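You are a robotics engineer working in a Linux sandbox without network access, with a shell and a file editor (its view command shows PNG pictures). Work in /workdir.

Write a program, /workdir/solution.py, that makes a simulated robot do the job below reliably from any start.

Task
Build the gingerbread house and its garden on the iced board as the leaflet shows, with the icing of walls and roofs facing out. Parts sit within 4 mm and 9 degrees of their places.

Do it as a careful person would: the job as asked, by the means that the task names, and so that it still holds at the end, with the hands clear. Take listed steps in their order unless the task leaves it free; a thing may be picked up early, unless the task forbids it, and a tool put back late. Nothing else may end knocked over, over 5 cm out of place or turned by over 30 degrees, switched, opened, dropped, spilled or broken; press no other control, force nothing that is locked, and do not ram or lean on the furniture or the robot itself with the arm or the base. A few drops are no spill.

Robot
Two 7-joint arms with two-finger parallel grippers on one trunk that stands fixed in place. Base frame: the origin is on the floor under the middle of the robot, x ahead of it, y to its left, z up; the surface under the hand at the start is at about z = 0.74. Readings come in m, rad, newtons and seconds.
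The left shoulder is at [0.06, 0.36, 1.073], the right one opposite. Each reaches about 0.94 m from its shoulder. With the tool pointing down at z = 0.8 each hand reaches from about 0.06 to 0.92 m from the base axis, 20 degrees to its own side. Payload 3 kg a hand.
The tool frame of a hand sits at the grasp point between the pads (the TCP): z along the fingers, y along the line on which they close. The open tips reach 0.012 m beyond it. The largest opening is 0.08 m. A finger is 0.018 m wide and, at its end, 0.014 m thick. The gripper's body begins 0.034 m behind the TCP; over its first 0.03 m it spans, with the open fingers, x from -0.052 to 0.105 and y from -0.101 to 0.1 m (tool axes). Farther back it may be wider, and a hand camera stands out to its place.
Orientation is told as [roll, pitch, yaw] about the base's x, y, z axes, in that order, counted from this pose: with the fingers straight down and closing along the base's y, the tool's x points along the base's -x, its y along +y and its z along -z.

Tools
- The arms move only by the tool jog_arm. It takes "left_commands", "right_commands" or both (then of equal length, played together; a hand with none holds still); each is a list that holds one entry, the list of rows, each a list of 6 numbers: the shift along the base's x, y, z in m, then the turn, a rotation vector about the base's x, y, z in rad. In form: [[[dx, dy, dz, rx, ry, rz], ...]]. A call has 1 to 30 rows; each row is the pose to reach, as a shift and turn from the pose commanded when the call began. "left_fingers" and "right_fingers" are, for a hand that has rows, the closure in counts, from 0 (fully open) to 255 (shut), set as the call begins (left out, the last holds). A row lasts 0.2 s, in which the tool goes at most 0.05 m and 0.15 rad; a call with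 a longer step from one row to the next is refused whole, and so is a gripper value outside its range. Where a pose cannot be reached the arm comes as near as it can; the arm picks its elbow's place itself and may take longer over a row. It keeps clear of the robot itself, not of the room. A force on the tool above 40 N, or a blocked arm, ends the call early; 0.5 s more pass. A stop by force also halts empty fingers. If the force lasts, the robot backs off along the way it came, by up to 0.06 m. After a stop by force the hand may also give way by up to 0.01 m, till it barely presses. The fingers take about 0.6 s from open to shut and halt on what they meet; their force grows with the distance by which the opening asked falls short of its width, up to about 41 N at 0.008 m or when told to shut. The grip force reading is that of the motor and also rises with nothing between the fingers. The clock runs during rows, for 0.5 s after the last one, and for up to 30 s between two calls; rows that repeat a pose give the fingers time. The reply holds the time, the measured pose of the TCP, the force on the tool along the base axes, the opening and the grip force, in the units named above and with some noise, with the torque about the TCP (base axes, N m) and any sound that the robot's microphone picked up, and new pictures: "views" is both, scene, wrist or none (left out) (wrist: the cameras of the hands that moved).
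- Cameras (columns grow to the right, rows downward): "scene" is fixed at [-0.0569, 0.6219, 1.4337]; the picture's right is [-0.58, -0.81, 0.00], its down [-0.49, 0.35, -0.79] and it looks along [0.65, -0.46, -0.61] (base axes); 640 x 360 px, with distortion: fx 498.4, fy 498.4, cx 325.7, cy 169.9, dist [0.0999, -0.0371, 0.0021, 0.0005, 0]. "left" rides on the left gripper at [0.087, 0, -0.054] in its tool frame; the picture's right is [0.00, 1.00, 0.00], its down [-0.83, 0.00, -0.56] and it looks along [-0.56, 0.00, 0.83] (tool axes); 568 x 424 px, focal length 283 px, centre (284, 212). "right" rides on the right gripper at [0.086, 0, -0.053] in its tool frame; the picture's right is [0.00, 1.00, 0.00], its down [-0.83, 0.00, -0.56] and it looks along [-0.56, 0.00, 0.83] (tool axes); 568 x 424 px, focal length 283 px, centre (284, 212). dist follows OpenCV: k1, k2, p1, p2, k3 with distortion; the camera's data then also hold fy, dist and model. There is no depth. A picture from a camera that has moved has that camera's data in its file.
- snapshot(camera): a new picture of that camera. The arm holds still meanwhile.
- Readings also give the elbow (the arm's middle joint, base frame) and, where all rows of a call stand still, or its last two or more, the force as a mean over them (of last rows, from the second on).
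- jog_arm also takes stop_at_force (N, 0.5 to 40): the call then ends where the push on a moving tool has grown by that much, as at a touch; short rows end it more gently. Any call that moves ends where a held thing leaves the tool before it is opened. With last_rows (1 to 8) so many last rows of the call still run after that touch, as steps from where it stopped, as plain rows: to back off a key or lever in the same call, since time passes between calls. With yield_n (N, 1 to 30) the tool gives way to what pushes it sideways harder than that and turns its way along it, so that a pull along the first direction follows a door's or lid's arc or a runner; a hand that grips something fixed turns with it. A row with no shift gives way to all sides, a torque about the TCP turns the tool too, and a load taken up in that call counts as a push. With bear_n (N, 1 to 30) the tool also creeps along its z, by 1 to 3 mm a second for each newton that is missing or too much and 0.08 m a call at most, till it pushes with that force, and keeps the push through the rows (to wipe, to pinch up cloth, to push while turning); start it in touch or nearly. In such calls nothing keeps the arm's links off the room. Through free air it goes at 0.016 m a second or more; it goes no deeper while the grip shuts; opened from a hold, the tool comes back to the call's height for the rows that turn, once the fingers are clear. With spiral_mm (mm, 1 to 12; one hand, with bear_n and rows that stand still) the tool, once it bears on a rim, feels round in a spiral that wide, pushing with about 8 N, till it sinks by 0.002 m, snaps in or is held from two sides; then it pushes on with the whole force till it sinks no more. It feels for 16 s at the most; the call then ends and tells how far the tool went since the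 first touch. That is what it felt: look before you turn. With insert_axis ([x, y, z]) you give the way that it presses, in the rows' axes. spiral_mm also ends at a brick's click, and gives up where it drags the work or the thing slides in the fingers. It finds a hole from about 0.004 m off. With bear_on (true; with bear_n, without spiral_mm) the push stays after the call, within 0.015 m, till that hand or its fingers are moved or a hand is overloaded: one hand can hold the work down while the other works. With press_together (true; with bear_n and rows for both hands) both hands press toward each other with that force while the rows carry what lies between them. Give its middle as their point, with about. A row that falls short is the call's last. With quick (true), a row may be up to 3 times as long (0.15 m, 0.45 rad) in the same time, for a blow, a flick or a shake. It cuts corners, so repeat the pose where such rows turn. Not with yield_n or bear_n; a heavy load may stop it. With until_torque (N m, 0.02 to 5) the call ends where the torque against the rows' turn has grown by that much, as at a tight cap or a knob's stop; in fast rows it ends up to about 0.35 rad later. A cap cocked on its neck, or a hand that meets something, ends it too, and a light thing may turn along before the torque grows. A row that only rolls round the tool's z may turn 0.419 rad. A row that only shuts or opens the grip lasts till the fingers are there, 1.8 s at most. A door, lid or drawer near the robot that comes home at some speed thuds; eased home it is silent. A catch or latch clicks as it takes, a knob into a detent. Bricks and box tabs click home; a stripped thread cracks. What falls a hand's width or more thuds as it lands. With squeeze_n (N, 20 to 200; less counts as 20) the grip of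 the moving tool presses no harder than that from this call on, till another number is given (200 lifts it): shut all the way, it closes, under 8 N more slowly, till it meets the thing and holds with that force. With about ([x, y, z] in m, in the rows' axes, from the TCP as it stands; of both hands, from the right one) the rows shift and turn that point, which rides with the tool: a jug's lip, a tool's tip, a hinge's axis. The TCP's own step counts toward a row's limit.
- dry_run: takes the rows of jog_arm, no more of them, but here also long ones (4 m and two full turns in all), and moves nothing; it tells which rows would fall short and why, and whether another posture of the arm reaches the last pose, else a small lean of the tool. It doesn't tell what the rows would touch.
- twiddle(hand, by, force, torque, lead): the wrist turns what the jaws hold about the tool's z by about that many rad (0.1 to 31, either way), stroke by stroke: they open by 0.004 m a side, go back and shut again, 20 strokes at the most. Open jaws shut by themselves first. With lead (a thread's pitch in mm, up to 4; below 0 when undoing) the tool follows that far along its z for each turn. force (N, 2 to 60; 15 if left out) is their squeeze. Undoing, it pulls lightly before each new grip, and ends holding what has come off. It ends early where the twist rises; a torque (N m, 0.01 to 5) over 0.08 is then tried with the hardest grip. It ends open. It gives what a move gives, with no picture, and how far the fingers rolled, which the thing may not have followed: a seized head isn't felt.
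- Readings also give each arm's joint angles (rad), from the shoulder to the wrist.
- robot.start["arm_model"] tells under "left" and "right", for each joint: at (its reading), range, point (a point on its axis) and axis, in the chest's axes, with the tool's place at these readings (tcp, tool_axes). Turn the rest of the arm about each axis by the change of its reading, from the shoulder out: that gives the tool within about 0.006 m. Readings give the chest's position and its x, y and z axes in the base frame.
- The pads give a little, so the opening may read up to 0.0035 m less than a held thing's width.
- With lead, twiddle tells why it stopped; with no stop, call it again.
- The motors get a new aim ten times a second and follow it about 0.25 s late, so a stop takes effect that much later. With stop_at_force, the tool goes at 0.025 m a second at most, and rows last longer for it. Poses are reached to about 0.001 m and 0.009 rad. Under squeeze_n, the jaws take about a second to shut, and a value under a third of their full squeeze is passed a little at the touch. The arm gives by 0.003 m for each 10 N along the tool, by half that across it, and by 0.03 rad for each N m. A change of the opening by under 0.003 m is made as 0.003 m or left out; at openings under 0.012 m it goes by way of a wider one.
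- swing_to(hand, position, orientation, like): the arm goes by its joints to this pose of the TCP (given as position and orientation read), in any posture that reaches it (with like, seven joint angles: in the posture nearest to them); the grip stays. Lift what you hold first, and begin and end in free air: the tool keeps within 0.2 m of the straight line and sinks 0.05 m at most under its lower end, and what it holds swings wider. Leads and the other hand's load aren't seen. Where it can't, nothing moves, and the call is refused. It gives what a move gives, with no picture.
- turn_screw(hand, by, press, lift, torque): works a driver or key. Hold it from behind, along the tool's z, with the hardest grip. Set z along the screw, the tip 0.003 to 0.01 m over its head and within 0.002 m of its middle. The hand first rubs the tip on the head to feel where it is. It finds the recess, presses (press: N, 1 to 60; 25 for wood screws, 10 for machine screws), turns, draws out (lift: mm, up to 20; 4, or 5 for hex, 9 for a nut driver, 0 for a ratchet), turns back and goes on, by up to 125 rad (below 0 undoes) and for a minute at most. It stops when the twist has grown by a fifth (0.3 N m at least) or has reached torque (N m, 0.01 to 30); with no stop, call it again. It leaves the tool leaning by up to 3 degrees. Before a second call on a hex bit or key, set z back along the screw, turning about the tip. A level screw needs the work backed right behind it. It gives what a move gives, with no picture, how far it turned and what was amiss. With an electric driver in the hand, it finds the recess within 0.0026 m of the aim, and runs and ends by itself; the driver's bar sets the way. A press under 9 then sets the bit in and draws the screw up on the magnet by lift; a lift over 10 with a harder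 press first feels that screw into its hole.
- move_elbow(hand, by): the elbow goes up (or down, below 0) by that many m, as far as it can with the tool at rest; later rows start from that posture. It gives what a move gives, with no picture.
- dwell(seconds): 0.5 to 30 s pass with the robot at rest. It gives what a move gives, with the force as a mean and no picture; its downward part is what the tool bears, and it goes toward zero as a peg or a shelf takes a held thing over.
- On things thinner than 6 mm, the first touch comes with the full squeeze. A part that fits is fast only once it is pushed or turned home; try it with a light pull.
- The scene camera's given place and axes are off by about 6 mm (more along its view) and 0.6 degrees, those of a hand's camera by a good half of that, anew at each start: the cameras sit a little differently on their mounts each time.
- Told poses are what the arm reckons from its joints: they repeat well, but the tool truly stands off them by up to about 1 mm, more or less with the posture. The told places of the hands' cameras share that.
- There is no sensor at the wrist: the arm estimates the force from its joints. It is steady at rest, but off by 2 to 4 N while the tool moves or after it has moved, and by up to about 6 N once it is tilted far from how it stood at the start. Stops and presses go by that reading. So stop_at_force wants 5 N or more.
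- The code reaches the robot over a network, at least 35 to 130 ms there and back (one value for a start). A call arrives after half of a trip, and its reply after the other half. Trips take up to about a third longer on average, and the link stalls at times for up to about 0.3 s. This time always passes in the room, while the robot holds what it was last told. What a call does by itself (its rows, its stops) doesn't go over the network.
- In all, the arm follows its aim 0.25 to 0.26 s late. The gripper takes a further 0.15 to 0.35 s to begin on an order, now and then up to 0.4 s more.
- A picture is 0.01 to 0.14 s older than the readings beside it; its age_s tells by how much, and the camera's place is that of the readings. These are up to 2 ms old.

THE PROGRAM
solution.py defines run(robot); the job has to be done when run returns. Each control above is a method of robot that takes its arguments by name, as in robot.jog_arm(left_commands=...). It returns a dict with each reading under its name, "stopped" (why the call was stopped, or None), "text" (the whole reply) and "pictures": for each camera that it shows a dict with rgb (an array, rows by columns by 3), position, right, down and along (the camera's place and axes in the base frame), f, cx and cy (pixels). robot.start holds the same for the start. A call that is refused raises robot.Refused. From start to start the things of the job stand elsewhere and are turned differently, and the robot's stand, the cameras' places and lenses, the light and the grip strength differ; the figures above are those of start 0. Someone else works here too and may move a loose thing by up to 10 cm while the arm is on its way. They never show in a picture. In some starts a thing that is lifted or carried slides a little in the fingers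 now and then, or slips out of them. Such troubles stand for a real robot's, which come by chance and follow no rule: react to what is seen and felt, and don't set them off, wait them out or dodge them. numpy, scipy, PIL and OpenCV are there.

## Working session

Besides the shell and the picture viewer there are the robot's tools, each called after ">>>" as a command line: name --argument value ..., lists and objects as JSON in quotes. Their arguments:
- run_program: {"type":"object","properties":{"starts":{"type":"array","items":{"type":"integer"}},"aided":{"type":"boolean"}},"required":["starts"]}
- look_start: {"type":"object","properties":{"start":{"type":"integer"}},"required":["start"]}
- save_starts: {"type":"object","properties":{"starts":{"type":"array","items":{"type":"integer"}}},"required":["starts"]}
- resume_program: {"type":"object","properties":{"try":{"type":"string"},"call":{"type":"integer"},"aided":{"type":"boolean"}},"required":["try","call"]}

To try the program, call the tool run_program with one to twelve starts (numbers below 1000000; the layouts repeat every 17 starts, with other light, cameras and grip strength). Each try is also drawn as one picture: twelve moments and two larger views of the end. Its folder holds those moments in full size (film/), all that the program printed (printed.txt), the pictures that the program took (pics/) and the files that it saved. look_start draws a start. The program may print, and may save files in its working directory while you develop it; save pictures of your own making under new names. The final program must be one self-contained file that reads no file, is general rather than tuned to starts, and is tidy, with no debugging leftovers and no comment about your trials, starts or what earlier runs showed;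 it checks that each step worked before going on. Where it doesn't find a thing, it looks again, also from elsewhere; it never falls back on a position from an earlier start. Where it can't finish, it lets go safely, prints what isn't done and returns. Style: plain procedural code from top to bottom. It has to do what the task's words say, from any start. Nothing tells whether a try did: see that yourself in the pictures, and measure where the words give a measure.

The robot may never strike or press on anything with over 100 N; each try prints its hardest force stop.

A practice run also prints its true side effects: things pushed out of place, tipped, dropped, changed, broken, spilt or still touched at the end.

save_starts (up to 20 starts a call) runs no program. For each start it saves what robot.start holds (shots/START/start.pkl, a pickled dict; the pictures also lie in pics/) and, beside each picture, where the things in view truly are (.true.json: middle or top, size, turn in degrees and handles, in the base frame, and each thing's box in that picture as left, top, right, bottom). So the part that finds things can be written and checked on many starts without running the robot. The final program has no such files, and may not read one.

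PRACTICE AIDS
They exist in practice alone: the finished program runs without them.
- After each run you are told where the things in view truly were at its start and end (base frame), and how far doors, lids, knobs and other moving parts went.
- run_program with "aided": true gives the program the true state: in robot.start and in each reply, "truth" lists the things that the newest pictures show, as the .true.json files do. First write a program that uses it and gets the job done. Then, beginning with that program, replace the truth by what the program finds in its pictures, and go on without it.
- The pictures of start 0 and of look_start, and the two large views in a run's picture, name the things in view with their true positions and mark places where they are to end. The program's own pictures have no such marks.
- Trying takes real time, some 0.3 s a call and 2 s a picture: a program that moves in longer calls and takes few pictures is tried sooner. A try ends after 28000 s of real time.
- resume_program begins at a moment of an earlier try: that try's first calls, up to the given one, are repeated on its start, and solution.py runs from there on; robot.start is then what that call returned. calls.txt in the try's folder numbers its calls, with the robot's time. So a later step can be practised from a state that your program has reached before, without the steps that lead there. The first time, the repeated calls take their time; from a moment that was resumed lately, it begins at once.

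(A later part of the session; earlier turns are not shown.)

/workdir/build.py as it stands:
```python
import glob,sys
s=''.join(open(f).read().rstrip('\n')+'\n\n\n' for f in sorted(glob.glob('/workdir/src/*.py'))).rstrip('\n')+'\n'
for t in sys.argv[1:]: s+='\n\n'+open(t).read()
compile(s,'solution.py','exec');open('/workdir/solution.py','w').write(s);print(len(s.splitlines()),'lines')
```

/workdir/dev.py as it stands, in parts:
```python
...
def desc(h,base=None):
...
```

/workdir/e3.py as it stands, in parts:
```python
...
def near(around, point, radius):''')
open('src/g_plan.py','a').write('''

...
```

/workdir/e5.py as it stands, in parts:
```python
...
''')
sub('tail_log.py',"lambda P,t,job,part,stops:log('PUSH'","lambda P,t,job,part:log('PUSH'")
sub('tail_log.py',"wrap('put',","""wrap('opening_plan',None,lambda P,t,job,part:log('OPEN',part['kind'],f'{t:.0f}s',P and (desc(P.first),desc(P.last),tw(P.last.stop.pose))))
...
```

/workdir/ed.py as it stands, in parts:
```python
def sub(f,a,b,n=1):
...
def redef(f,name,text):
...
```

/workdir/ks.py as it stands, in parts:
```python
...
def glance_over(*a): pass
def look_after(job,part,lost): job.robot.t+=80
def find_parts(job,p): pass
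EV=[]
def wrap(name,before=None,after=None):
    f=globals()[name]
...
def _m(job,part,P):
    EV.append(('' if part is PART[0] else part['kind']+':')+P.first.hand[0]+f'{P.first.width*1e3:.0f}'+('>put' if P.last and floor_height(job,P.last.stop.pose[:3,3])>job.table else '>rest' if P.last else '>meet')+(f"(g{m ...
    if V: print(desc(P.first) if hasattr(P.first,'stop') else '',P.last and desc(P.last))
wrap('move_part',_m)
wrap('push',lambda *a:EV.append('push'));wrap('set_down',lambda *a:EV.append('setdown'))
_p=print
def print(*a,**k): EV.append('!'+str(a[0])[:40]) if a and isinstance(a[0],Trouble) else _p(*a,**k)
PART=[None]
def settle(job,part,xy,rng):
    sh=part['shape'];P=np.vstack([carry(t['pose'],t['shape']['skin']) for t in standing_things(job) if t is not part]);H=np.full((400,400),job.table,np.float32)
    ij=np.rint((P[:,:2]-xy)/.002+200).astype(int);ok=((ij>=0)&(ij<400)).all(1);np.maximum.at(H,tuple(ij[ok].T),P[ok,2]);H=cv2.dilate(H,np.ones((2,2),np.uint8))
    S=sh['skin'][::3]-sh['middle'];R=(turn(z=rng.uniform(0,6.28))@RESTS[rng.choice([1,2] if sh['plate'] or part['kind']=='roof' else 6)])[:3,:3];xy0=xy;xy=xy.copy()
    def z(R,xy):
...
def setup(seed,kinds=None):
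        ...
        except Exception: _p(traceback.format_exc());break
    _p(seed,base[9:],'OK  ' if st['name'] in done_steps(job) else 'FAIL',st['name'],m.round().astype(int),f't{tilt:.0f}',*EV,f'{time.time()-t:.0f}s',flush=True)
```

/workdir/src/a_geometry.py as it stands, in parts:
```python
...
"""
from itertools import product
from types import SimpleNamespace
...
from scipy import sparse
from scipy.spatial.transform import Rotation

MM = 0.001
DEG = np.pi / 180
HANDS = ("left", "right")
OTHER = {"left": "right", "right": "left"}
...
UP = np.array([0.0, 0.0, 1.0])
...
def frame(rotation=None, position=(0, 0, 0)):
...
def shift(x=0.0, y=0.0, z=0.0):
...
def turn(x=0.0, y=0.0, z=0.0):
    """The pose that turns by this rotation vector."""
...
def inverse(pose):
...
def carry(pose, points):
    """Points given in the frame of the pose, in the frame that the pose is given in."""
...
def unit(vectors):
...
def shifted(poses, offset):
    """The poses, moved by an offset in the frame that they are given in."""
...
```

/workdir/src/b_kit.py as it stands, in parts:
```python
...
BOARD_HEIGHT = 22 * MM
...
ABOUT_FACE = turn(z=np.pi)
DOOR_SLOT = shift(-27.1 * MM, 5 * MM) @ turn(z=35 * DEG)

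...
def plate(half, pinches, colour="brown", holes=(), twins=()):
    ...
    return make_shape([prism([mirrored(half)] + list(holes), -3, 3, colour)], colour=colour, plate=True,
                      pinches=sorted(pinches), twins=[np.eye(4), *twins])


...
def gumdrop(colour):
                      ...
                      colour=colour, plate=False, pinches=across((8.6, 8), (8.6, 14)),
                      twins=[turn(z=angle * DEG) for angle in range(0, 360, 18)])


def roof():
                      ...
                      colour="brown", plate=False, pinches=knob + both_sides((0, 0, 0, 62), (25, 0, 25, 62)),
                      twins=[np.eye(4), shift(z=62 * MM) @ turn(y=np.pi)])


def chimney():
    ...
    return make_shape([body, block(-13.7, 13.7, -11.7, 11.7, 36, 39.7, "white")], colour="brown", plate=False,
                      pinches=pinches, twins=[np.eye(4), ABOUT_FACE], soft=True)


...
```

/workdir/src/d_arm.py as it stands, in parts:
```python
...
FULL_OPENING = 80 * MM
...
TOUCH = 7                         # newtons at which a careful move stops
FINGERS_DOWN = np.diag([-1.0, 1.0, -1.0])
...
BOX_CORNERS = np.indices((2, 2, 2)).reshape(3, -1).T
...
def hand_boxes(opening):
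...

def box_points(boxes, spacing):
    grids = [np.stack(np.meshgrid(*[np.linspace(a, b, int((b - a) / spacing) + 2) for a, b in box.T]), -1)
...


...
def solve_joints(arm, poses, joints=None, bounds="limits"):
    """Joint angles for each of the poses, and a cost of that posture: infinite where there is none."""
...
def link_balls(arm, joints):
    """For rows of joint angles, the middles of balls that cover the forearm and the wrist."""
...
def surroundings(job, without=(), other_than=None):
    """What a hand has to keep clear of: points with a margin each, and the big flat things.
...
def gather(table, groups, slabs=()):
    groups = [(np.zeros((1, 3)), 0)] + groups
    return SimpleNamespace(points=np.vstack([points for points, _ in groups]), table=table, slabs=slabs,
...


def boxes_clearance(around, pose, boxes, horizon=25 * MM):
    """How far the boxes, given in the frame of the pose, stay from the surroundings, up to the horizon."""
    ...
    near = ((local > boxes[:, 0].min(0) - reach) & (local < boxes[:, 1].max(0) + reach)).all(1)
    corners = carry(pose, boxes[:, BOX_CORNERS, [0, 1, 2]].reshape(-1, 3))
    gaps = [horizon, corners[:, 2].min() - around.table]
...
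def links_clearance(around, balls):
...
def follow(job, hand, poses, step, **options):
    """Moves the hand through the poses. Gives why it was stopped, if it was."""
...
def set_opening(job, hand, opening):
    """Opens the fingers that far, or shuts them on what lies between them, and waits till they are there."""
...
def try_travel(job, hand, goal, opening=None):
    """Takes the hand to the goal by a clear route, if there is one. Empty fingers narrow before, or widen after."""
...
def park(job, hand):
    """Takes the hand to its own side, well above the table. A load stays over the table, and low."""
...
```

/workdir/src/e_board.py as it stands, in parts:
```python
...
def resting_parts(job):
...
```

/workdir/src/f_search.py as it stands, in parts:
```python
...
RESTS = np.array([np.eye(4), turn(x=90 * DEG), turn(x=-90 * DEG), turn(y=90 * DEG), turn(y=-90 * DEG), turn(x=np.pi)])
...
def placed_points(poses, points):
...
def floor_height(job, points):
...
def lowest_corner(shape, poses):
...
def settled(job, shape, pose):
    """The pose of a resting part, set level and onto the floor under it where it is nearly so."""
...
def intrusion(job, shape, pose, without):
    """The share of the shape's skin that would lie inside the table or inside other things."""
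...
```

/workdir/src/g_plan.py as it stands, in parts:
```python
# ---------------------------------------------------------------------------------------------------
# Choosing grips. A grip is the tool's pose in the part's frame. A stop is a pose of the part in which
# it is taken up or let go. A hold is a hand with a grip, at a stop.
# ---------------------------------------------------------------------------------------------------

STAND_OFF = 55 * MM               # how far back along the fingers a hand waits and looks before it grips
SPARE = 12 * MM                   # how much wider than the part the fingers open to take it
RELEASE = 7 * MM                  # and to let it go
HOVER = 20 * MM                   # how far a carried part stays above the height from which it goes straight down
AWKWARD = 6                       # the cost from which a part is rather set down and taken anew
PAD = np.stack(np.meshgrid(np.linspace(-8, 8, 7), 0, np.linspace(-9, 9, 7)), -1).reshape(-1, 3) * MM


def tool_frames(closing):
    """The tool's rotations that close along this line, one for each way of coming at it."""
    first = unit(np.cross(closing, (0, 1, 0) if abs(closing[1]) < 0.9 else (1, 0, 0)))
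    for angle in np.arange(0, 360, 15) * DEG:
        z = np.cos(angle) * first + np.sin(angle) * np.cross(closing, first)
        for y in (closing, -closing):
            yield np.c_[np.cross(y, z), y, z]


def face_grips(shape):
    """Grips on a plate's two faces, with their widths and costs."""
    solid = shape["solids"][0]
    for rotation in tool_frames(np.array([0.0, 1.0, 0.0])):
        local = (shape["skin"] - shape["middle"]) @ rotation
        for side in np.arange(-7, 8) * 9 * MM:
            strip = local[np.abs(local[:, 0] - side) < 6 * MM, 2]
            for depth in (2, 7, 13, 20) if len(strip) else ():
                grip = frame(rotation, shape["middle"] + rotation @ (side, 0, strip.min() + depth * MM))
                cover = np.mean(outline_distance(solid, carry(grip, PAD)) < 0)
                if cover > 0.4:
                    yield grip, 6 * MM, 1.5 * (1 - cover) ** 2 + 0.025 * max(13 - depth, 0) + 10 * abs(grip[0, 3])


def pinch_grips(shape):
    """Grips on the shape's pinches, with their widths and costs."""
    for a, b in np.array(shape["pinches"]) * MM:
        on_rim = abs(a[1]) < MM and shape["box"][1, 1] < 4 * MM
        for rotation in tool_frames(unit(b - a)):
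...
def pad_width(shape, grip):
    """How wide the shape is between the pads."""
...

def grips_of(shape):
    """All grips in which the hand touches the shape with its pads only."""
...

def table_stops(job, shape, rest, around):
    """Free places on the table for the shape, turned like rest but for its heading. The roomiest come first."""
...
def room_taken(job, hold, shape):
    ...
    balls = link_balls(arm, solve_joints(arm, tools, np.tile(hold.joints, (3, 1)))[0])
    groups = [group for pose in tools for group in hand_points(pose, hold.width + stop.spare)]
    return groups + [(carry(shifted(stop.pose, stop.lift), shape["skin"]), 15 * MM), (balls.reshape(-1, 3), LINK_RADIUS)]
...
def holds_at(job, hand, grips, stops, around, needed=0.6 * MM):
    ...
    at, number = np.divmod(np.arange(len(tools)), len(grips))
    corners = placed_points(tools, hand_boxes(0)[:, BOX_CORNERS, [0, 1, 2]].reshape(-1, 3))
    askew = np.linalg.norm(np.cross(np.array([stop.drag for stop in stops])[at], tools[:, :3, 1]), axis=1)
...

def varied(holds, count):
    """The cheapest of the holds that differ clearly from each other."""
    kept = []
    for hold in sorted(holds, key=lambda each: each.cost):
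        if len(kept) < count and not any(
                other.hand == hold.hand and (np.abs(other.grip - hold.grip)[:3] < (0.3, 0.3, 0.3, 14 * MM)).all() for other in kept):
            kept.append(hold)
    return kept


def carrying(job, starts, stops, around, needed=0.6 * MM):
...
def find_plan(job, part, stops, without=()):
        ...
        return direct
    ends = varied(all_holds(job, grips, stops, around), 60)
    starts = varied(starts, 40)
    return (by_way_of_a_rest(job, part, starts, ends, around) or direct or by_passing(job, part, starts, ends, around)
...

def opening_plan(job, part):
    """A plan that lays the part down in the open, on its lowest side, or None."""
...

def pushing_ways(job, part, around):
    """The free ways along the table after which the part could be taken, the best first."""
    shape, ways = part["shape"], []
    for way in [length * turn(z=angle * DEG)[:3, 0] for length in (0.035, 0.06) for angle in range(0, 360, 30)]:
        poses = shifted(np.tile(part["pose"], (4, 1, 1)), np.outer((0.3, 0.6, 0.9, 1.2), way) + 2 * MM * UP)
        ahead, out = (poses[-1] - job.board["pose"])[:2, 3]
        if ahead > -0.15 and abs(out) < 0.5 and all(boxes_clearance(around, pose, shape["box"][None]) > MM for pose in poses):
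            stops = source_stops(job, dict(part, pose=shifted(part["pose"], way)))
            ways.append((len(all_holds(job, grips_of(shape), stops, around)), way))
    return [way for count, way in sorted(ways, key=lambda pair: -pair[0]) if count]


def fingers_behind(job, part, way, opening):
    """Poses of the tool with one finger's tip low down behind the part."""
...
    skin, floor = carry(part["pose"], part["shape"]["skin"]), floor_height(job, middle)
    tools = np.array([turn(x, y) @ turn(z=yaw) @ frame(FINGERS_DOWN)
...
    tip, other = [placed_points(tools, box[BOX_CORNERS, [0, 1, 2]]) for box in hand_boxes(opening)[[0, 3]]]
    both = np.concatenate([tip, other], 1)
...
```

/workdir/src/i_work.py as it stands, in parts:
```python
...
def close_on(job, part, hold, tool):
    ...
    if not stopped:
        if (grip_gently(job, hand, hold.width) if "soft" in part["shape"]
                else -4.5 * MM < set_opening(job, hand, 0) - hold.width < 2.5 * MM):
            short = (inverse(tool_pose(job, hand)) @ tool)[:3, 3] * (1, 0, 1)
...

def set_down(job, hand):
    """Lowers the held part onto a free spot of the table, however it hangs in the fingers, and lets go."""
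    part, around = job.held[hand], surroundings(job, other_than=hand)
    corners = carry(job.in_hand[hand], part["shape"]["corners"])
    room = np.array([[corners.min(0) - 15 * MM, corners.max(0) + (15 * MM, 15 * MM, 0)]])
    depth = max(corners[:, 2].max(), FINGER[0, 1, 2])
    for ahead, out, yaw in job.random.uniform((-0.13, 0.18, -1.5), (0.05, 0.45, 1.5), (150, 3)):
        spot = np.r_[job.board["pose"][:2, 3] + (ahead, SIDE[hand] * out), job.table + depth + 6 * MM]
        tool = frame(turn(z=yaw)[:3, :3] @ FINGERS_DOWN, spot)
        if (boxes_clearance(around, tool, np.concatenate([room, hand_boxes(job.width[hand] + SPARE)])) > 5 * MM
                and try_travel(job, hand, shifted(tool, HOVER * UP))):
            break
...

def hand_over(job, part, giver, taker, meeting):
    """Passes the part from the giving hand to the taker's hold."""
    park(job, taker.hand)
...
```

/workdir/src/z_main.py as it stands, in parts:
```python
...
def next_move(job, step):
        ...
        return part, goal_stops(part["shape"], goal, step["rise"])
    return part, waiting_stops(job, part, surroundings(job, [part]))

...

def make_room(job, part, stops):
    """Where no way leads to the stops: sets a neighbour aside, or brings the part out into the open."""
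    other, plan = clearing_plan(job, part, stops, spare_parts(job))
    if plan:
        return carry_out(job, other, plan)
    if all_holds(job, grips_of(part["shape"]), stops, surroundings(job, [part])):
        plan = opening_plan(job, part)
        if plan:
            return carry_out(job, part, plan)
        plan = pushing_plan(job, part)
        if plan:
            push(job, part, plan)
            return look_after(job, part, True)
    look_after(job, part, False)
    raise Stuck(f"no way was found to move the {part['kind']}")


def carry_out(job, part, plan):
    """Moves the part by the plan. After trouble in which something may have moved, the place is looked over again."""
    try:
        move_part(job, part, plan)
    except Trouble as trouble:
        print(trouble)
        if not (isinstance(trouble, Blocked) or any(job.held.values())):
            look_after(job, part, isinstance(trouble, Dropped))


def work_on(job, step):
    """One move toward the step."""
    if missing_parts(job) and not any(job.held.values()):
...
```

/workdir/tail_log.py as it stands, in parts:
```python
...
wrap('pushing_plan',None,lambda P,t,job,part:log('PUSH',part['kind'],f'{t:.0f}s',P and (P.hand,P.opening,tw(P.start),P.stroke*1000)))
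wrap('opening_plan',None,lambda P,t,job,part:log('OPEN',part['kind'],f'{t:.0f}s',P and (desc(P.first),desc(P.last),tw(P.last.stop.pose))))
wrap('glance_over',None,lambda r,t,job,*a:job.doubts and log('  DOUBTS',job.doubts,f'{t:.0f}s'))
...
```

View /workdir/pics/a.png

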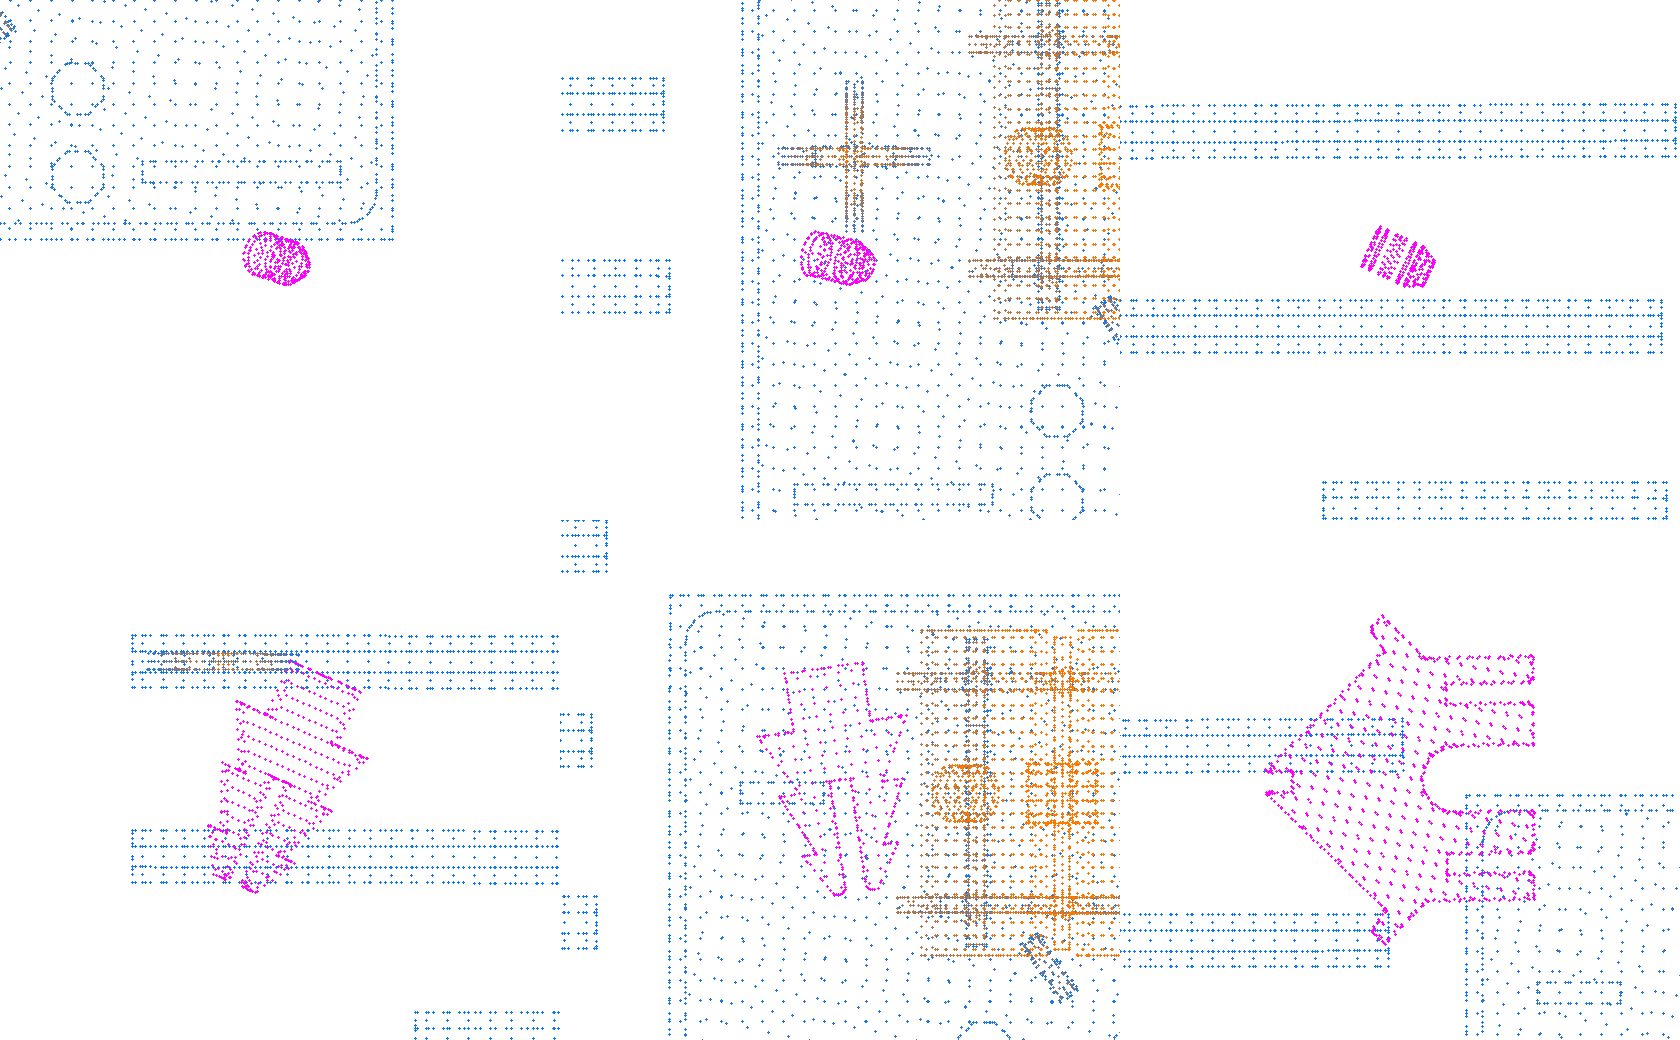

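```bash
cd /workdir && export OMP_NUM_THREADS=1 OPENBLAS_NUM_THREADS=1 && cat > t38.py <<'E'
# first-hold statistics
__name__='x';exec(open('ks.py').read())
for seed in range(int(sys.argv[1]),int(sys.argv[2])):
    job,part,st,base=setup(seed);t=time.time()
    S=first_holds(job,part,surroundings(job,[part]));m=carry(inverse(job.board['pose']),middle_of(part))*1e3
    _p(seed,part['kind'].replace(' ','_'),len(S),*m.round().astype(int),f"t{np.degrees(np.arccos(np.abs(part['pose'][2,:3]).max())):.0f}",f'{time.time()-t:.0f}s',flush=True)
E
(timeout 560 python t38.py 0 70 > o1.txt 2>&1 & timeout 560 python t38.py 70 140 > o2.txt 2>&1; wait); cat o1.txt o2.txt | wc -l;  cat o1.txt o2.txt | awk '$3==0' | column -c 200; grep -n "def make_shape" -A32 src/a_geometry.py
```

```text
144
241:def make_shape(solids, spacing=1.3 * MM, **extra):
242-    """A shape: its solids and faces, points on the edges and faces for fitting, and its skin for clearance."""
243-    edges = [prism_edges(solid, spacing) for solid in solids]
244-    faces = [face for solid in solids for face in prism_faces(solid)]
245-    spread = [face_points(face, 4 * spacing) for face in faces]
246-    corners = np.unique(np.vstack([rings[0] for rings, _, _ in faces]).round(6), axis=0)
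247-    skin = np.vstack([corners, np.vstack(edges)[::3, :3], np.vstack(spread)[:, :3]])
248-    box = np.array([corners.min(0), corners.max(0)])
249-    return dict(solids=solids, faces=faces, corners=corners, skin=skin, box=box, middle=box.mean(0),
250-                radius=np.linalg.norm(corners - box.mean(0), axis=1).max(), edges=np.vstack(edges),
251-                edge_colours=np.repeat([solid["colour"] for solid in solids], [len(rows) for rows in edges]),
252-                surface=np.vstack(spread),
253-                surface_colours=np.repeat([face[2] for face in faces], [len(rows) for rows in spread]), **extra)
254-
255-
256-def squashed(shape, grip, share):
257-    """The shape as it looks when the fingers in this grip squeeze it to that share of its width."""
258-    solids = []
259-    for solid in shape["solids"]:
260-        local = inverse(solid["place"]) @ grip
261-        line, centre = local[:3, 1], local[:3, 3]
262-        rings = [ring - (1 - share) * np.outer((ring - centre[::2]) @ line[::2], line[::2]) for ring in solid["rings"]]
263-        ends = [y - (1 - share) * (y - centre[1]) * line[1] ** 2 for y in (solid["low"][1], solid["high"][1])]
264-        solids.append(prism([ring / MM for ring in rings], *np.array(ends) / MM, solid["colour"], solid["place"],
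265-                            solid["taper"]))
266-    return shape | make_shape(solids)
267-
268-
269-def is_round(shape):
270-    return len(shape["twins"]) > 2
271-
272-
273-def box_faces(box):bash: column: command not found
```

```bash
cd /workdir && cat o1.txt o2.txt | awk '$3==0' | paste - - - ; cat o1.txt o2.txt | grep -v '^[0-9]' | head; cat o1.txt o2.txt | awk '$3>0 && $3<4' | wc -l
```

```text
1 tall_fir_foot 0 45 86 3 t0 2s	12 door 0 -15 5 12 t23 1s	13 yellow_gumdrop 0 -35 -87 5 t19 0s
21 red_gumdrop 0 -124 -108 -10 t37 0s	23 red_gumdrop 0 0 113 3 t32 0s	26 tall_fir_foot 0 90 363 -2 t25 0s
27 red_gumdrop 0 86 282 -14 t19 0s	33 chimney 0 161 132 -10 t0 2s	37 red_gumdrop 0 -40 190 -14 t24 1s
42 red_gumdrop 0 18 -224 -14 t23 1s	54 door 0 -16 -147 -4 t32 0s	59 tall_fir_tip 0 116 153 -7 t33 0s
62 tall_fir_tip 0 51 163 -2 t19 0s	63 short_fir_foot 0 -10 -113 3 tnan 1s	66 fence 0 -82 -38 16 t21 1s
69 tall_fir_tip 0 167 213 -13 t15 0s	76 yellow_gumdrop 0 -61 48 9 t42 1s	82 fence 0 -45 -157 -3 t13 0s
89 short_fir_foot 0 80 -164 -7 t14 0s	92 tall_fir_tip 0 90 327 -11 t14 0s	94 door 0 -58 -77 1 t25 0s
101 fence 0 -25 -88 3 tnan 1s	104 yellow_gumdrop 0 -120 157 -14 t19 0s	105 short_fir_tip 0 100 -112 3 t0 0s
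107 short_fir_tip 0 82 -196 -1 t21 0s	108 yellow_gumdrop 0 34 -142 7 t18 1s	109 short_fir_foot 0 42 -194 -11 t19 0s
110 fence 0 -15 -72 16 t40 1s	117 yellow_gumdrop 0 24 -128 4 t18 0s	118 fence 0 -82 17 13 t37 0s
137 yellow_gumdrop 0 -50 -309 -14 t19 0s	138 short_fir_foot 0 8 -196 3 t41 0s	
/workdir/t38.py:6: RuntimeWarning: invalid value encountered in arccos
  _p(seed,part['kind'].replace(' ','_'),len(S),*m.round().astype(int),f"t{np.degrees(np.arccos(np.abs(part['pose'][2,:3]).max())):.0f}",f'{time.time()-t:.0f}s',flush=True)
/workdir/t38.py:6: RuntimeWarning: invalid value encountered in arccos
  _p(seed,part['kind'].replace(' ','_'),len(S),*m.round().astype(int),f"t{np.degrees(np.arccos(np.abs(part['pose'][2,:3]).max())):.0f}",f'{time.time()-t:.0f}s',flush=True)
9
```

```bash
cd /workdir && export OMP_NUM_THREADS=1 OPENBLAS_NUM_THREADS=1 && cat > e6.py <<'E'
from ed import *
redef('g','grips_of','''
def only_pads_touch(shape, grip, width):
    """Whether the hand can come into this grip, and touches the shape there with its pads only."""
    own = gather(-1, [(shape["skin"], 0)])
    return (boxes_clearance(own, grip @ shift(z=1.2 * MM), hand_boxes(width + 2 * MM), MM) > 0.25 * MM
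            and boxes_clearance(own, grip @ shift(z=-12 * MM), hand_boxes(width + SPARE), 2 * MM) > MM)


def grips_of(shape):
    """All grips in which the shape sits squarely between the pads."""
    if "grips" not in shape:
        options = list(pinch_grips(shape)) + (list(face_grips(shape)) if shape["plate"] else [])
        shape["grips"] = [SimpleNamespace(grip=grip, width=pad_width(shape, grip) if "soft" in shape else width, cost=cost)
                          for grip, width, cost in options if only_pads_touch(shape, grip, width)]
    return shape["grips"]
''')
sub('d','groups = [(np.zeros((1, 3)), 0)] + groups','groups = [(np.full((1, 3), -9.0), 0)] + groups')
s=open('src/g_plan.py').read()
i=s.index('def opening_plan(');tail=s[s.index('def pushing_ways('):]
open('src/g_plan.py','w').write(s[:i].rstrip('\n')+'\n')
open('src/g_plan2.py','w').write('''# ---------------------------------------------------------------------------------------------------
# Getting at a part that lies in a corner, or leans on something
# ---------------------------------------------------------------------------------------------------

def leaning_tools(job, count, lean):
    """Random rotations of the tool, with the fingers down but for a lean of about that much."""
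    tools = np.tile(np.eye(4), (count, 1, 1))
    leans = Rotation.from_rotvec(job.random.normal(0, lean, (count, 3)) * (1, 1, 0))
    headings = Rotation.from_euler("z", job.random.uniform(0, 2 * np.pi, (count, 1)))
    tools[:, :3, :3] = (leans * headings).as_matrix() @ FINGERS_DOWN
    return tools


def rough_grip(job, part, points, tool):
    """The grip of the tool once it is centred on the part's points and clear of the floor, if that would hold."""
    for count in range(3):
        local = carry(inverse(tool), points)
        inset = np.minimum(9 * MM - np.abs(local[:, 0]), 10 * MM - np.abs(local[:, 2]))
        if np.sum(inset > 2 * MM) < 4:
            return None
        low, high = local[inset > 0, 1].min(), local[inset > 0, 1].max()
        tool = tool @ shift(y=(low + high) / 2)
        tips = carry(tool, box_corners(hand_boxes(high - low + SPARE)[[0, 3]]))
        lack = (floor_height(job, tips) + 1.5 * MM - tips[:, 2]).max()
        if lack <= 0 or count == 2:
            break
        tool = shifted(tool, (lack + 0.1 * MM) * UP)
    width, grip = high - low, inverse(part["pose"]) @ tool
    slope = max(reach[inset > -2 * MM].max() - reach[inset > 2 * MM].max() for reach in (local[:, 1], -local[:, 1]))
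    one, other = [local[(inset > 0) & (np.abs(local[:, 1] - end) < 0.7 * MM), ::2] for end in (low, high)]
    slant = np.linalg.norm(one[:, None] - other, axis=2).min() / max(width, MM)
    if 5 * MM < width < 74 * MM and slope < 2.3 * MM and slant < 0.45 and only_pads_touch(part["shape"], grip, width):
        lever = np.linalg.norm(carry(inverse(grip), part["shape"]["middle"])[::2])
        shallow = max(one[:, 1].min(), other[:, 1].min(), 4 * MM) - 4 * MM
        return SimpleNamespace(grip=grip, width=width, cost=3 * slant + 400 * slope + 25 * lever + 250 * shallow)
    return None


def rough_hold(job, part):
    """The best hold in which the part can be got up somehow, or None."""
    points = carry(part["pose"], np.vstack([part["shape"]["edges"][::2, :3], part["shape"]["skin"]]))
    around, holds = surroundings(job, [part]), []
    stops = [make_stop(part["pose"], 10 * MM, spare, cost) for spare, cost in ((SPARE, 0), (6 * MM, 1))]
    for _ in range(5):
        tools = leaning_tools(job, 6000, 0.35)
        tools[:, :3, 3] = job.random.choice(points, len(tools)) - tools[:, :3, 2] * job.random.uniform(0, 7 * MM, (len(tools), 1))
        grips = [grip for grip in (rough_grip(job, part, points, tool) for tool in tools) if grip]
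        holds += all_holds(job, grips, stops, around)
        if len(holds) > 20:
            break
    return min(holds, key=lambda hold: hold.cost, default=None)


'''+tail)
sub('src/g_plan2.py','''    count, middle, forth = 3000, middle_of(part), unit(way)
''','''    tools, middle, forth = leaning_tools(job, 3000, 0.27), middle_of(part), unit(way)
''')
sub('src/g_plan2.py','''    tools = np.array([turn(x, y) @ turn(z=yaw) @ frame(FINGERS_DOWN)
                      for x, y, yaw in job.random.uniform(-1, 1, (count, 3)) * (0.45, 0.45, np.pi)])
''','')
sub('src/g_plan2.py','box[BOX_CORNERS, [0, 1, 2]]) for box in','box_corners(box[None])) for box in')
sub('d','def box_points(','''def box_corners(boxes):
    return boxes[:, BOX_CORNERS, [0, 1, 2]].reshape(-1, 3)


def box_points(''')
sub('d','carry(pose, boxes[:, BOX_CORNERS, [0, 1, 2]].reshape(-1, 3))','carry(pose, box_corners(boxes))')
sub('src/g_plan.py','hand_boxes(0)[:, BOX_CORNERS, [0, 1, 2]].reshape(-1, 3)','box_corners(hand_boxes(0))')
E
python e6.py && mv src/g_plan2.py src/h_corner.py && mv src/i_work.py src/j_work.py && mv src/h_track.py src/i_track.py && ls src && cat > t38.py <<'E'
__name__='x';exec(open('ks.py').read())
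for seed in map(int,sys.argv[1].split(',')):
    job,part,st,base=setup(seed);t=time.time()
    h=rough_hold(job,part)
    _p(seed,part['kind'].replace(' ','_'),h and desc(h),f'{time.time()-t:.0f}s',flush=True)
E
(timeout 560 python t38.py 1,12,13,21,23,26,27,33,37,42,54,59,62,63,66,69 > o1.txt 2>&1 & timeout 560 python t38.py 76,82,89,92,94,101,104,105,107,108,109,110,117,118,137,138 > o2.txt 2>&1; wait); cat o1.txt o2.txt
```

```text
a_geometry.py
b_kit.py
c_vision.py
d_arm.py
e_board.py
f_search.py
g_plan.py
h_corner.py
i_track.py
j_work.py
z_main.py
1 tall_fir_foot None 7s
12 door None 41s
13 yellow_gumdrop l w19 p[1 8 0] z[ 0.51  0.34 -0.79] c2.0 g1.5 s0.0 24s
21 red_gumdrop r w17 p[-8 -6  0] z[ 0.22 -0.42 -0.88] c1.5 g1.5 s0.0 5s
23 red_gumdrop l w18 p[ 0  7 -4] z[ 0.12 -0.51 -0.85] c3.9 g0.8 s0.0 44s
26 tall_fir_foot l w69 p[19  6 56] z[ 0.1   0.16 -0.98] c1.5 g4.3 s0.0 7s
27 red_gumdrop l w25 p[ 9  5 11] z[ 0.05 -0.03 -1.  ] c0.7 g4.5 s0.0 11s
33 chimney l w48 p[ 1 12 21] z[ 0.15 -0.01 -0.99] c0.4 g5.1 s0.0 10s
37 red_gumdrop r w27 p[10 -1 13] z[ 0.17  0.02 -0.99] c1.0 g4.1 s0.0 18s
42 red_gumdrop l w28 p[ 3  8 14] z[ 0.06  0.03 -1.  ] c1.2 g2.4 s0.0 19s
54 door l w25 p[  2 -11  43] z[ 0.1  -0.22 -0.97] c2.8 g1.6 s0.0 1s
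59 tall_fir_tip l w46 p[-6  8 12] z[-0.07 -0.29 -0.95] c1.8 g4.0 s0.0 4s
62 tall_fir_tip l w68 p[ 4 -8 38] z[-0.06 -0.29 -0.95] c2.2 g1.7 s0.0 8s
63 short_fir_foot r w65 p[ -8 -10  32] z[-0.01 -0.04 -1.  ] c2.0 g1.0 s0.0 6s
66 fence l w36 p[-39  -1  13] z[ 0.02  0.16 -0.99] c1.6 g6.8 s0.0 10s
69 tall_fir_tip l w47 p[ 7 -7  8] z[-0.18  0.02 -0.98] c2.2 g1.6 s0.0 4s
76 yellow_gumdrop r w16 p[ 3 -2 29] z[ 0.22 -0.55 -0.8 ] c2.4 g1.0 s0.0 70s
82 fence l w62 p[-17  -3  25] z[-0.05  0.13 -0.99] c1.2 g2.7 s0.0 3s
89 short_fir_foot r w49 p[-5  4 34] z[-0.11 -0.24 -0.96] c1.7 g0.9 s0.0 5s
92 tall_fir_tip l w72 p[-3 -9 40] z[-0.16 -0.06 -0.99] c2.0 g1.6 s0.0 5s
94 door None 4s
101 fence None 7s
104 yellow_gumdrop r w25 p[ 9  6 12] z[-0.1   0.05 -0.99] c0.7 g3.8 s0.0 4s
105 short_fir_tip None 7s
107 short_fir_tip l w52 p[-11   5  20] z[ 0.33 -0.21 -0.92] c1.3 g5.4 s0.0 7s
108 yellow_gumdrop l w28 p[ 2 -9 11] z[ 0.06  0.23 -0.97] c1.6 g2.0 s0.0 27s
109 short_fir_foot r w49 p[ 1  5 26] z[-0.16  0.13 -0.98] c1.0 g2.9 s0.0 4s
110 fence l w57 p[15  7 32] z[ 0.41  0.62 -0.67] c2.6 g0.7 s0.0 12s
117 yellow_gumdrop l w17 p[7 0 0] z[ 0.15  0.21 -0.97] c1.2 g1.5 s0.0 16s
118 fence l w31 p[28  1 41] z[ 0.32  0.46 -0.82] c1.8 g5.2 s0.0 14s
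137 yellow_gumdrop l w28 p[-3 -7 10] z[ 0.05  0.01 -1.  ] c0.7 g4.6 s0.0 24s
138 short_fir_foot l w57 p[-9  4 41] z[ 0.15  0.06 -0.99] c0.8 g5.6 s0.0 3s
```

```bash
cd /workdir && export OMP_NUM_THREADS=1 OPENBLAS_NUM_THREADS=1 && cat > e7.py <<'E'
from ed import *
sub('a','from itertools','from functools import cache\nfrom itertools')
sub('a','from scipy.spatial.transform','from scipy.spatial import KDTree\nfrom scipy.spatial.transform')
sub('b','''pinches=sorted(pinches), twins=[np.eye(4), *twins])''','''pinches=sorted(pinches), twins=[np.eye(4), *twins], rests=[ICING_UP, ICING_UP @ ABOUT_FACE])''')
sub('b','DOOR_SLOT =','ICING_UP = turn(x=-90 * DEG)\nDOOR_SLOT =')
sub('b','''twins=[turn(z=angle * DEG) for angle in range(0, 360, 18)])''','''twins=[turn(z=angle * DEG) for angle in range(0, 360, 18)], rests=[np.eye(4)])''')
sub('b','''shift(z=62 * MM) @ turn(y=np.pi)])''','''shift(z=62 * MM) @ turn(y=np.pi)], rests=[ICING_UP])''')
sub('b','''twins=[np.eye(4), ABOUT_FACE], soft=True)''','''twins=[np.eye(4), ABOUT_FACE], rests=[np.eye(4)], soft=True)''')
redef('d','hand_points','''
@cache
def hand_skin(millimetres):
    """Points on the fingers and points on the palm, for an opening in whole millimetres."""
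    boxes = hand_boxes(millimetres * MM)
    return box_points(boxes[:6], 7 * MM), box_points(boxes[6:], 18 * MM)


def hand_points(pose, opening, margin=2 * MM):
    fingers, palm = hand_skin(round(opening / MM))
    return [(carry(pose, fingers), margin), (carry(pose, palm), margin + 10 * MM)]
''')
redef('g','table_stops','')
redef('g','waiting_stops','''
def table_spots(job, count):
    """Random places on the table, to both sides of the board."""
    spots = job.random.uniform((-0.14, 0.18, -BOARD_HEIGHT), (0.05, 0.45, -BOARD_HEIGHT), (count, 3))
    spots[::2, 1] *= -1
    return carry(job.board["pose"], spots)


def waiting_stops(job, part, around):
    """Free places off the board where the part can wait: for a plate, where plates stood in the racks."""
    shape = part["shape"]
    if shape["plate"]:
        poses = [stand @ shift(x=along * MM) @ facing for stand in job.stands for along in (0, -12, 12)
                 for facing in (np.eye(4), ABOUT_FACE)]
        body = shape["box"][None] + ((0, 0, 10 * MM), (0, 0, 0))
        return [make_stop(pose, 8 * MM, RELEASE) for pose in poses
                if boxes_clearance(without_floor(around), pose, body) > 1.5 * MM][:60]
    rest = shape["rests"][0] @ shift(*-shape["middle"])
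    poses = np.array([shift(*spot) @ turn(z=job.random.uniform(-np.pi, np.pi)) @ rest for spot in table_spots(job, 120)])
    poses[:, 2, 3] += job.table - lowest_corner(shape, poses)
    costs = [crowding(around, pose, shape) for pose in poses]
    return [make_stop(poses[k], 0, RELEASE, costs[k]) for k in np.argsort(costs)[:40] if costs[k] < 0.75]


def crowding(around, pose, shape):
    """From 0, for a shape in the open, to 1, for one that touches something."""
    return 1 - boxes_clearance(without_floor(around), pose, shape["box"][None], 60 * MM) / (60 * MM)
''')
redef('g','varied','''
def varied(holds, count):
    """For each hand, that many of its cheapest holds that differ clearly from each other."""
    kept = {hand: [] for hand in HANDS}
    for hold in sorted(holds, key=lambda each: each.cost):
        own = kept[hold.hand]
        if len(own) < count and not any((np.abs(other.grip - hold.grip)[:3] < (0.3, 0.3, 0.3, 14 * MM)).all() for other in own):
            own.append(hold)
    return kept["left"] + kept["right"]
''')
sub('g','varied(all_holds(job, grips, stops, around), 60)','varied(all_holds(job, grips, stops, around), 40)')
sub('g','starts = varied(starts, 40)','starts = varied(starts, 25)')
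redef('h','pushing_ways','''
def pushing_ways(job, part, around):
    """The free ways by which the part can slide. Those after which it is easiest to take come first."""
    shape, ways = part["shape"], []
    skin = carry(part["pose"], shape["skin"][::2])
    loose = KDTree(np.vstack([carry(thing["pose"], thing["shape"]["skin"])
                              for thing in [job.leaflet] + resting_parts(job) if thing is not part]))
    for way in [length * turn(z=angle * DEG)[:3, 0] for length in (0.035, 0.06) for angle in range(0, 360, 30)]:
        moved = dict(part, pose=shifted(part["pose"], way))
        ahead, out = middle_of(moved)[:2] - job.board["pose"][:2, 3]
        gaps = [loose.query(skin + share * way)[0].min() for share in np.linspace(0, 1.1, 12)]
        blocked = np.diff([intrusion(job, shape, each["pose"], [part]) for each in (part, moved)])[0] > 0.01
        if ahead > -0.15 and abs(out) < 0.5 and min(gaps) > min(gaps[0] - MM, 3 * MM) and not blocked:
            ways.append((len(all_holds(job, grips_of(shape), source_stops(job, moved), around)) + gaps[-1], way))
    return [way for _, way in sorted(ways, key=lambda pair: -pair[0])]
''')
sub('h','''def pushing_ways(''','''def laying_poses(job, hand):
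    """Poses of the tool in which its load is just over a free spot of the table, the best for it to lie in first."""
    shape, around = job.held[hand]["shape"], surroundings(job, other_than=hand)
    boxes, tools = hand_boxes(job.width[hand] + SPARE), leaning_tools(job, 4000, 0.5)
    tools = shifted(tools, table_spots(job, len(tools)) - (tools @ job.in_hand[hand] @ shift(*shape["middle"]))[:, :3, 3])
    load, lowest = lowest_corner(shape, tools @ job.in_hand[hand]), placed_points(tools, box_corners(boxes))[..., 2].min(1)
    fall = np.maximum(load - lowest + 2 * MM, 0)
    tools[:, 2, 3] += job.table + fall - load
    poses = tools @ job.in_hand[hand]
    tilt = np.arccos(np.clip(np.max([poses[:, 2, :3] @ rest[2, :3] for rest in shape["rests"]], 0), -1, 1))
    joints, strain = solve_joints(job.arms[hand], tools)
    cost = 2 * tilt + 150 * fall + strain + np.linalg.norm(tools[:, :2, 3] - job.aim[hand][:2, 3], axis=1)
    balls = link_balls(job.arms[hand], joints)
    free = [(cost[k] + 3 * crowding(around, poses[k], shape), k) for k in np.argsort(cost)[:400] if np.isfinite(cost[k])
            and all(boxes_clearance(without_floor(around), tools[k] @ shift(z=-back), boxes) > 8 * MM for back in (0, STAND_OFF))
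            and links_clearance(around, balls[k]) > 10 * MM]
    return [tools[k] for _, k in sorted(free)[:12]]


def pushing_ways(''')
redef('j','set_down','''
def set_down(job, hand):
    """Lowers the held part onto a free spot of the table, however it hangs in the fingers, and lets go."""
    if not job.held[OTHER[hand]]:
        park(job, OTHER[hand])
    any(try_travel(job, hand, shifted(tool, HOVER * UP)) for tool in laying_poses(job, hand))
    part, tips = job.held[hand], carry(job.aim[hand], box_corners(hand_boxes(job.width[hand] + SPARE)))
    height = min(lowest_corner(part["shape"], part["pose"][None])[0], tips[:, 2].min() - 1 * MM) - job.table
    follow(job, hand, [shifted(job.aim[hand], (1 * MM - height) * UP)], 2 * MM, stop_at_force=TOUCH)
    let_go(job, hand, SPARE)
''')
sub('j','''        if (grip_gently(job, hand, hold.width) if "soft" in part["shape"]
                else -4.5 * MM < set_opening(job, hand, 0) - hold.width < 2.5 * MM):''','''        low, high = (2.5 * MM, FULL_OPENING) if hasattr(hold, "rough") else hold.width + np.array([-4.5, 2.5]) * MM
        if grip_gently(job, hand, hold.width) if "soft" in part["shape"] else low < set_opening(job, hand, 0) < high:''')
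sub('j','''        else:
            hand_over(''','''        elif hasattr(plan.first, "rough"):
            set_down(job, hand)
        else:
            hand_over(''')
sub('h','''def rough_hold(job, part):
    """The best hold in which the part can be got up somehow, or None."""''','''def rough_plan(job, part):
    """A plan that gets the part up somehow, to lay it down in the open, or None."""''')
sub('h','''    return min(holds, key=lambda hold: hold.cost, default=None)
''','''    if not holds:
        return None
    return SimpleNamespace(first=SimpleNamespace(rough=True, **vars(min(holds, key=lambda hold: hold.cost))), last=None)
''')
redef('z','make_room','''
def make_room(job, part, stops):
    """Where no way leads to the stops: sets a neighbour aside, or brings the part out into the open."""
    other, plan = clearing_plan(job, part, stops, spare_parts(job))
    if plan:
        return carry_out(job, other, plan)
    if all_holds(job, grips_of(part["shape"]), stops, surroundings(job, [part])):
        plan = rough_plan(job, part)
        if plan:
            return carry_out(job, part, plan) and look_after(job, part, True)
        plan = pushing_plan(job, part)
        if plan:
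            push(job, part, plan)
            return look_after(job, part, True)
    look_after(job, part, False)
    raise Stuck(f"no way was found to move the {part['kind']}")
''')
redef('z','carry_out','''
def carry_out(job, part, plan):
    """Moves the part by the plan, and gives whether that went well. If something may have moved, it looks again."""
    try:
        move_part(job, part, plan)
    except Trouble as trouble:
        print(trouble)
        if not (isinstance(trouble, Blocked) or any(job.held.values())):
            look_after(job, part, isinstance(trouble, Dropped))
        return False
    return True
''')
sub('tail_log.py',"""wrap('opening_plan',None,lambda P,t,job,part:log('OPEN',part['kind'],f'{t:.0f}s',P and (desc(P.first),desc(P.last),tw(P.last.stop.pose))))""","""wrap('rough_plan',None,lambda P,t,job,part:log('ROUGH',part['kind'],f'{t:.0f}s',P and desc(P.first)))
wrap('set_down',lambda job,hand:log('SETDOWN',hand))""")
sub('ks.py',"def look_after(job,part,lost): job.robot.t+=80","""def look_after(job,part,lost):
    if lost:
        T=part['pose'];rests=RESTS[1:3] if part['shape']['plate'] or part['kind']=='roof' else RESTS
        part['pose']=settled(job,part['shape'],settle(job,part,middle_of(part)[:2],job.random,T[:3,:3]))""")
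sub('ks.py',"def settle(job,part,xy,rng):","def settle(job,part,xy,rng,R0=None):")
sub('ks.py',";xy0=xy;",";R=R if R0 is None else R0;xy0=xy;")
sub('ks.py',"else '>meet')","else '>rough' if hasattr(P.first,'rough') else '>meet')")
sub('ks.py',"np.arccos(np.abs(part['pose'][2,:3]).max())","np.arccos(min(1,np.abs(part['pose'][2,:3]).max()))")
E
python e7.py && python build.py && python lint.py; python - <<'E'
import cProfile,pstats,sys
sys.argv=['ks.py','l','25,1']
cProfile.run(compile(open('ks.py').read(),'ks.py','exec'),'/tmp/p')
pstats.Stats('/tmp/p').sort_stats('cumtime').print_stats(22)
E
```

```text
2587 lines
unused globals {'run'}
long [365, 905, 973, 1347, 1373, 1396, 1772, 1800, 1842, 1879, 1934, 1958, 2005, 2032, 2189, 2209]
25 22 OK   front gable [122 177  -2] t9 l65>meet(g6) r6>meet l6>put 153s
1 14 OK   tall fir foot [45 86  3] t0 push l58>rough(g2) setdown l48>rest(g1) l6>put(g8) !the right hand was stopped on its way: o l6>put(g8) 140s
Mon Dec 28 04:32:34 2026    /tmp/p

         56010656 function calls (55994216 primitive calls) in 293.648 seconds

   Ordered by: cumulative time
   List reduced from 2493 to 22 due to restriction <22>

   ncalls  tottime  percall  cumtime  percall filename:lineno(function)
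    394/1    0.005    0.000  293.665  293.665 {built-in method builtins.exec}
        1    0.000    0.000  293.665  293.665 ks.py:1(<module>)
        8    0.000    0.000  292.594   36.574 /workdir/src/z_main.py:121(work_on)
       10    0.002    0.000  204.941   20.494 /workdir/src/g_plan.py:328(find_plan)
   118027   40.711    0.000  173.466    0.001 /workdir/src/d_arm.py:162(boxes_clearance)
      137    0.003    0.000  154.738    1.129 /workdir/src/g_plan.py:305(by_passing)
     1452    1.453    0.001  154.733    0.107 /workdir/src/g_plan.py:241(find_meeting)
        3    0.008    0.003  114.397   38.132 /workdir/src/g_plan.py:315(by_passing_twice)
  2997524  107.358    0.000  107.358    0.000 {method 'reduce' of 'numpy.ufunc' objects}
   237572   29.759    0.000  103.391    0.000 /workdir/src/a_geometry.py:285(box_distance)
        2    0.001    0.000   90.365   45.182 /workdir/src/z_main.py:92(make_room)
     1927    6.146    0.003   79.718    0.041 /workdir/src/d_arm.py:85(solve_joints)
      474    0.207    0.000   77.524    0.164 /workdir/src/g_plan.py:182(holds_at)
       41    0.011    0.000   68.482    1.670 /workdir/src/g_plan.py:217(all_holds)
    10793    0.306    0.000   65.686    0.006 /workdir/src/g_plan.py:168(stop_clearance)
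   684325    0.326    0.000   48.379    0.000 {method 'max' of 'numpy.ndarray' objects}
    27087   24.811    0.001   35.288    0.001 /workdir/src/d_arm.py:58(forward)
        2    0.014    0.007   31.487   15.743 /workdir/src/h_corner.py:39(rough_plan)
    43252    6.996    0.000   30.622    0.001 /workdir/src/a_geometry.py:85(rotation_vector)
        1    0.111    0.111   27.717   27.717 /workdir/src/h_corner.py:104(pushing_plan)
```

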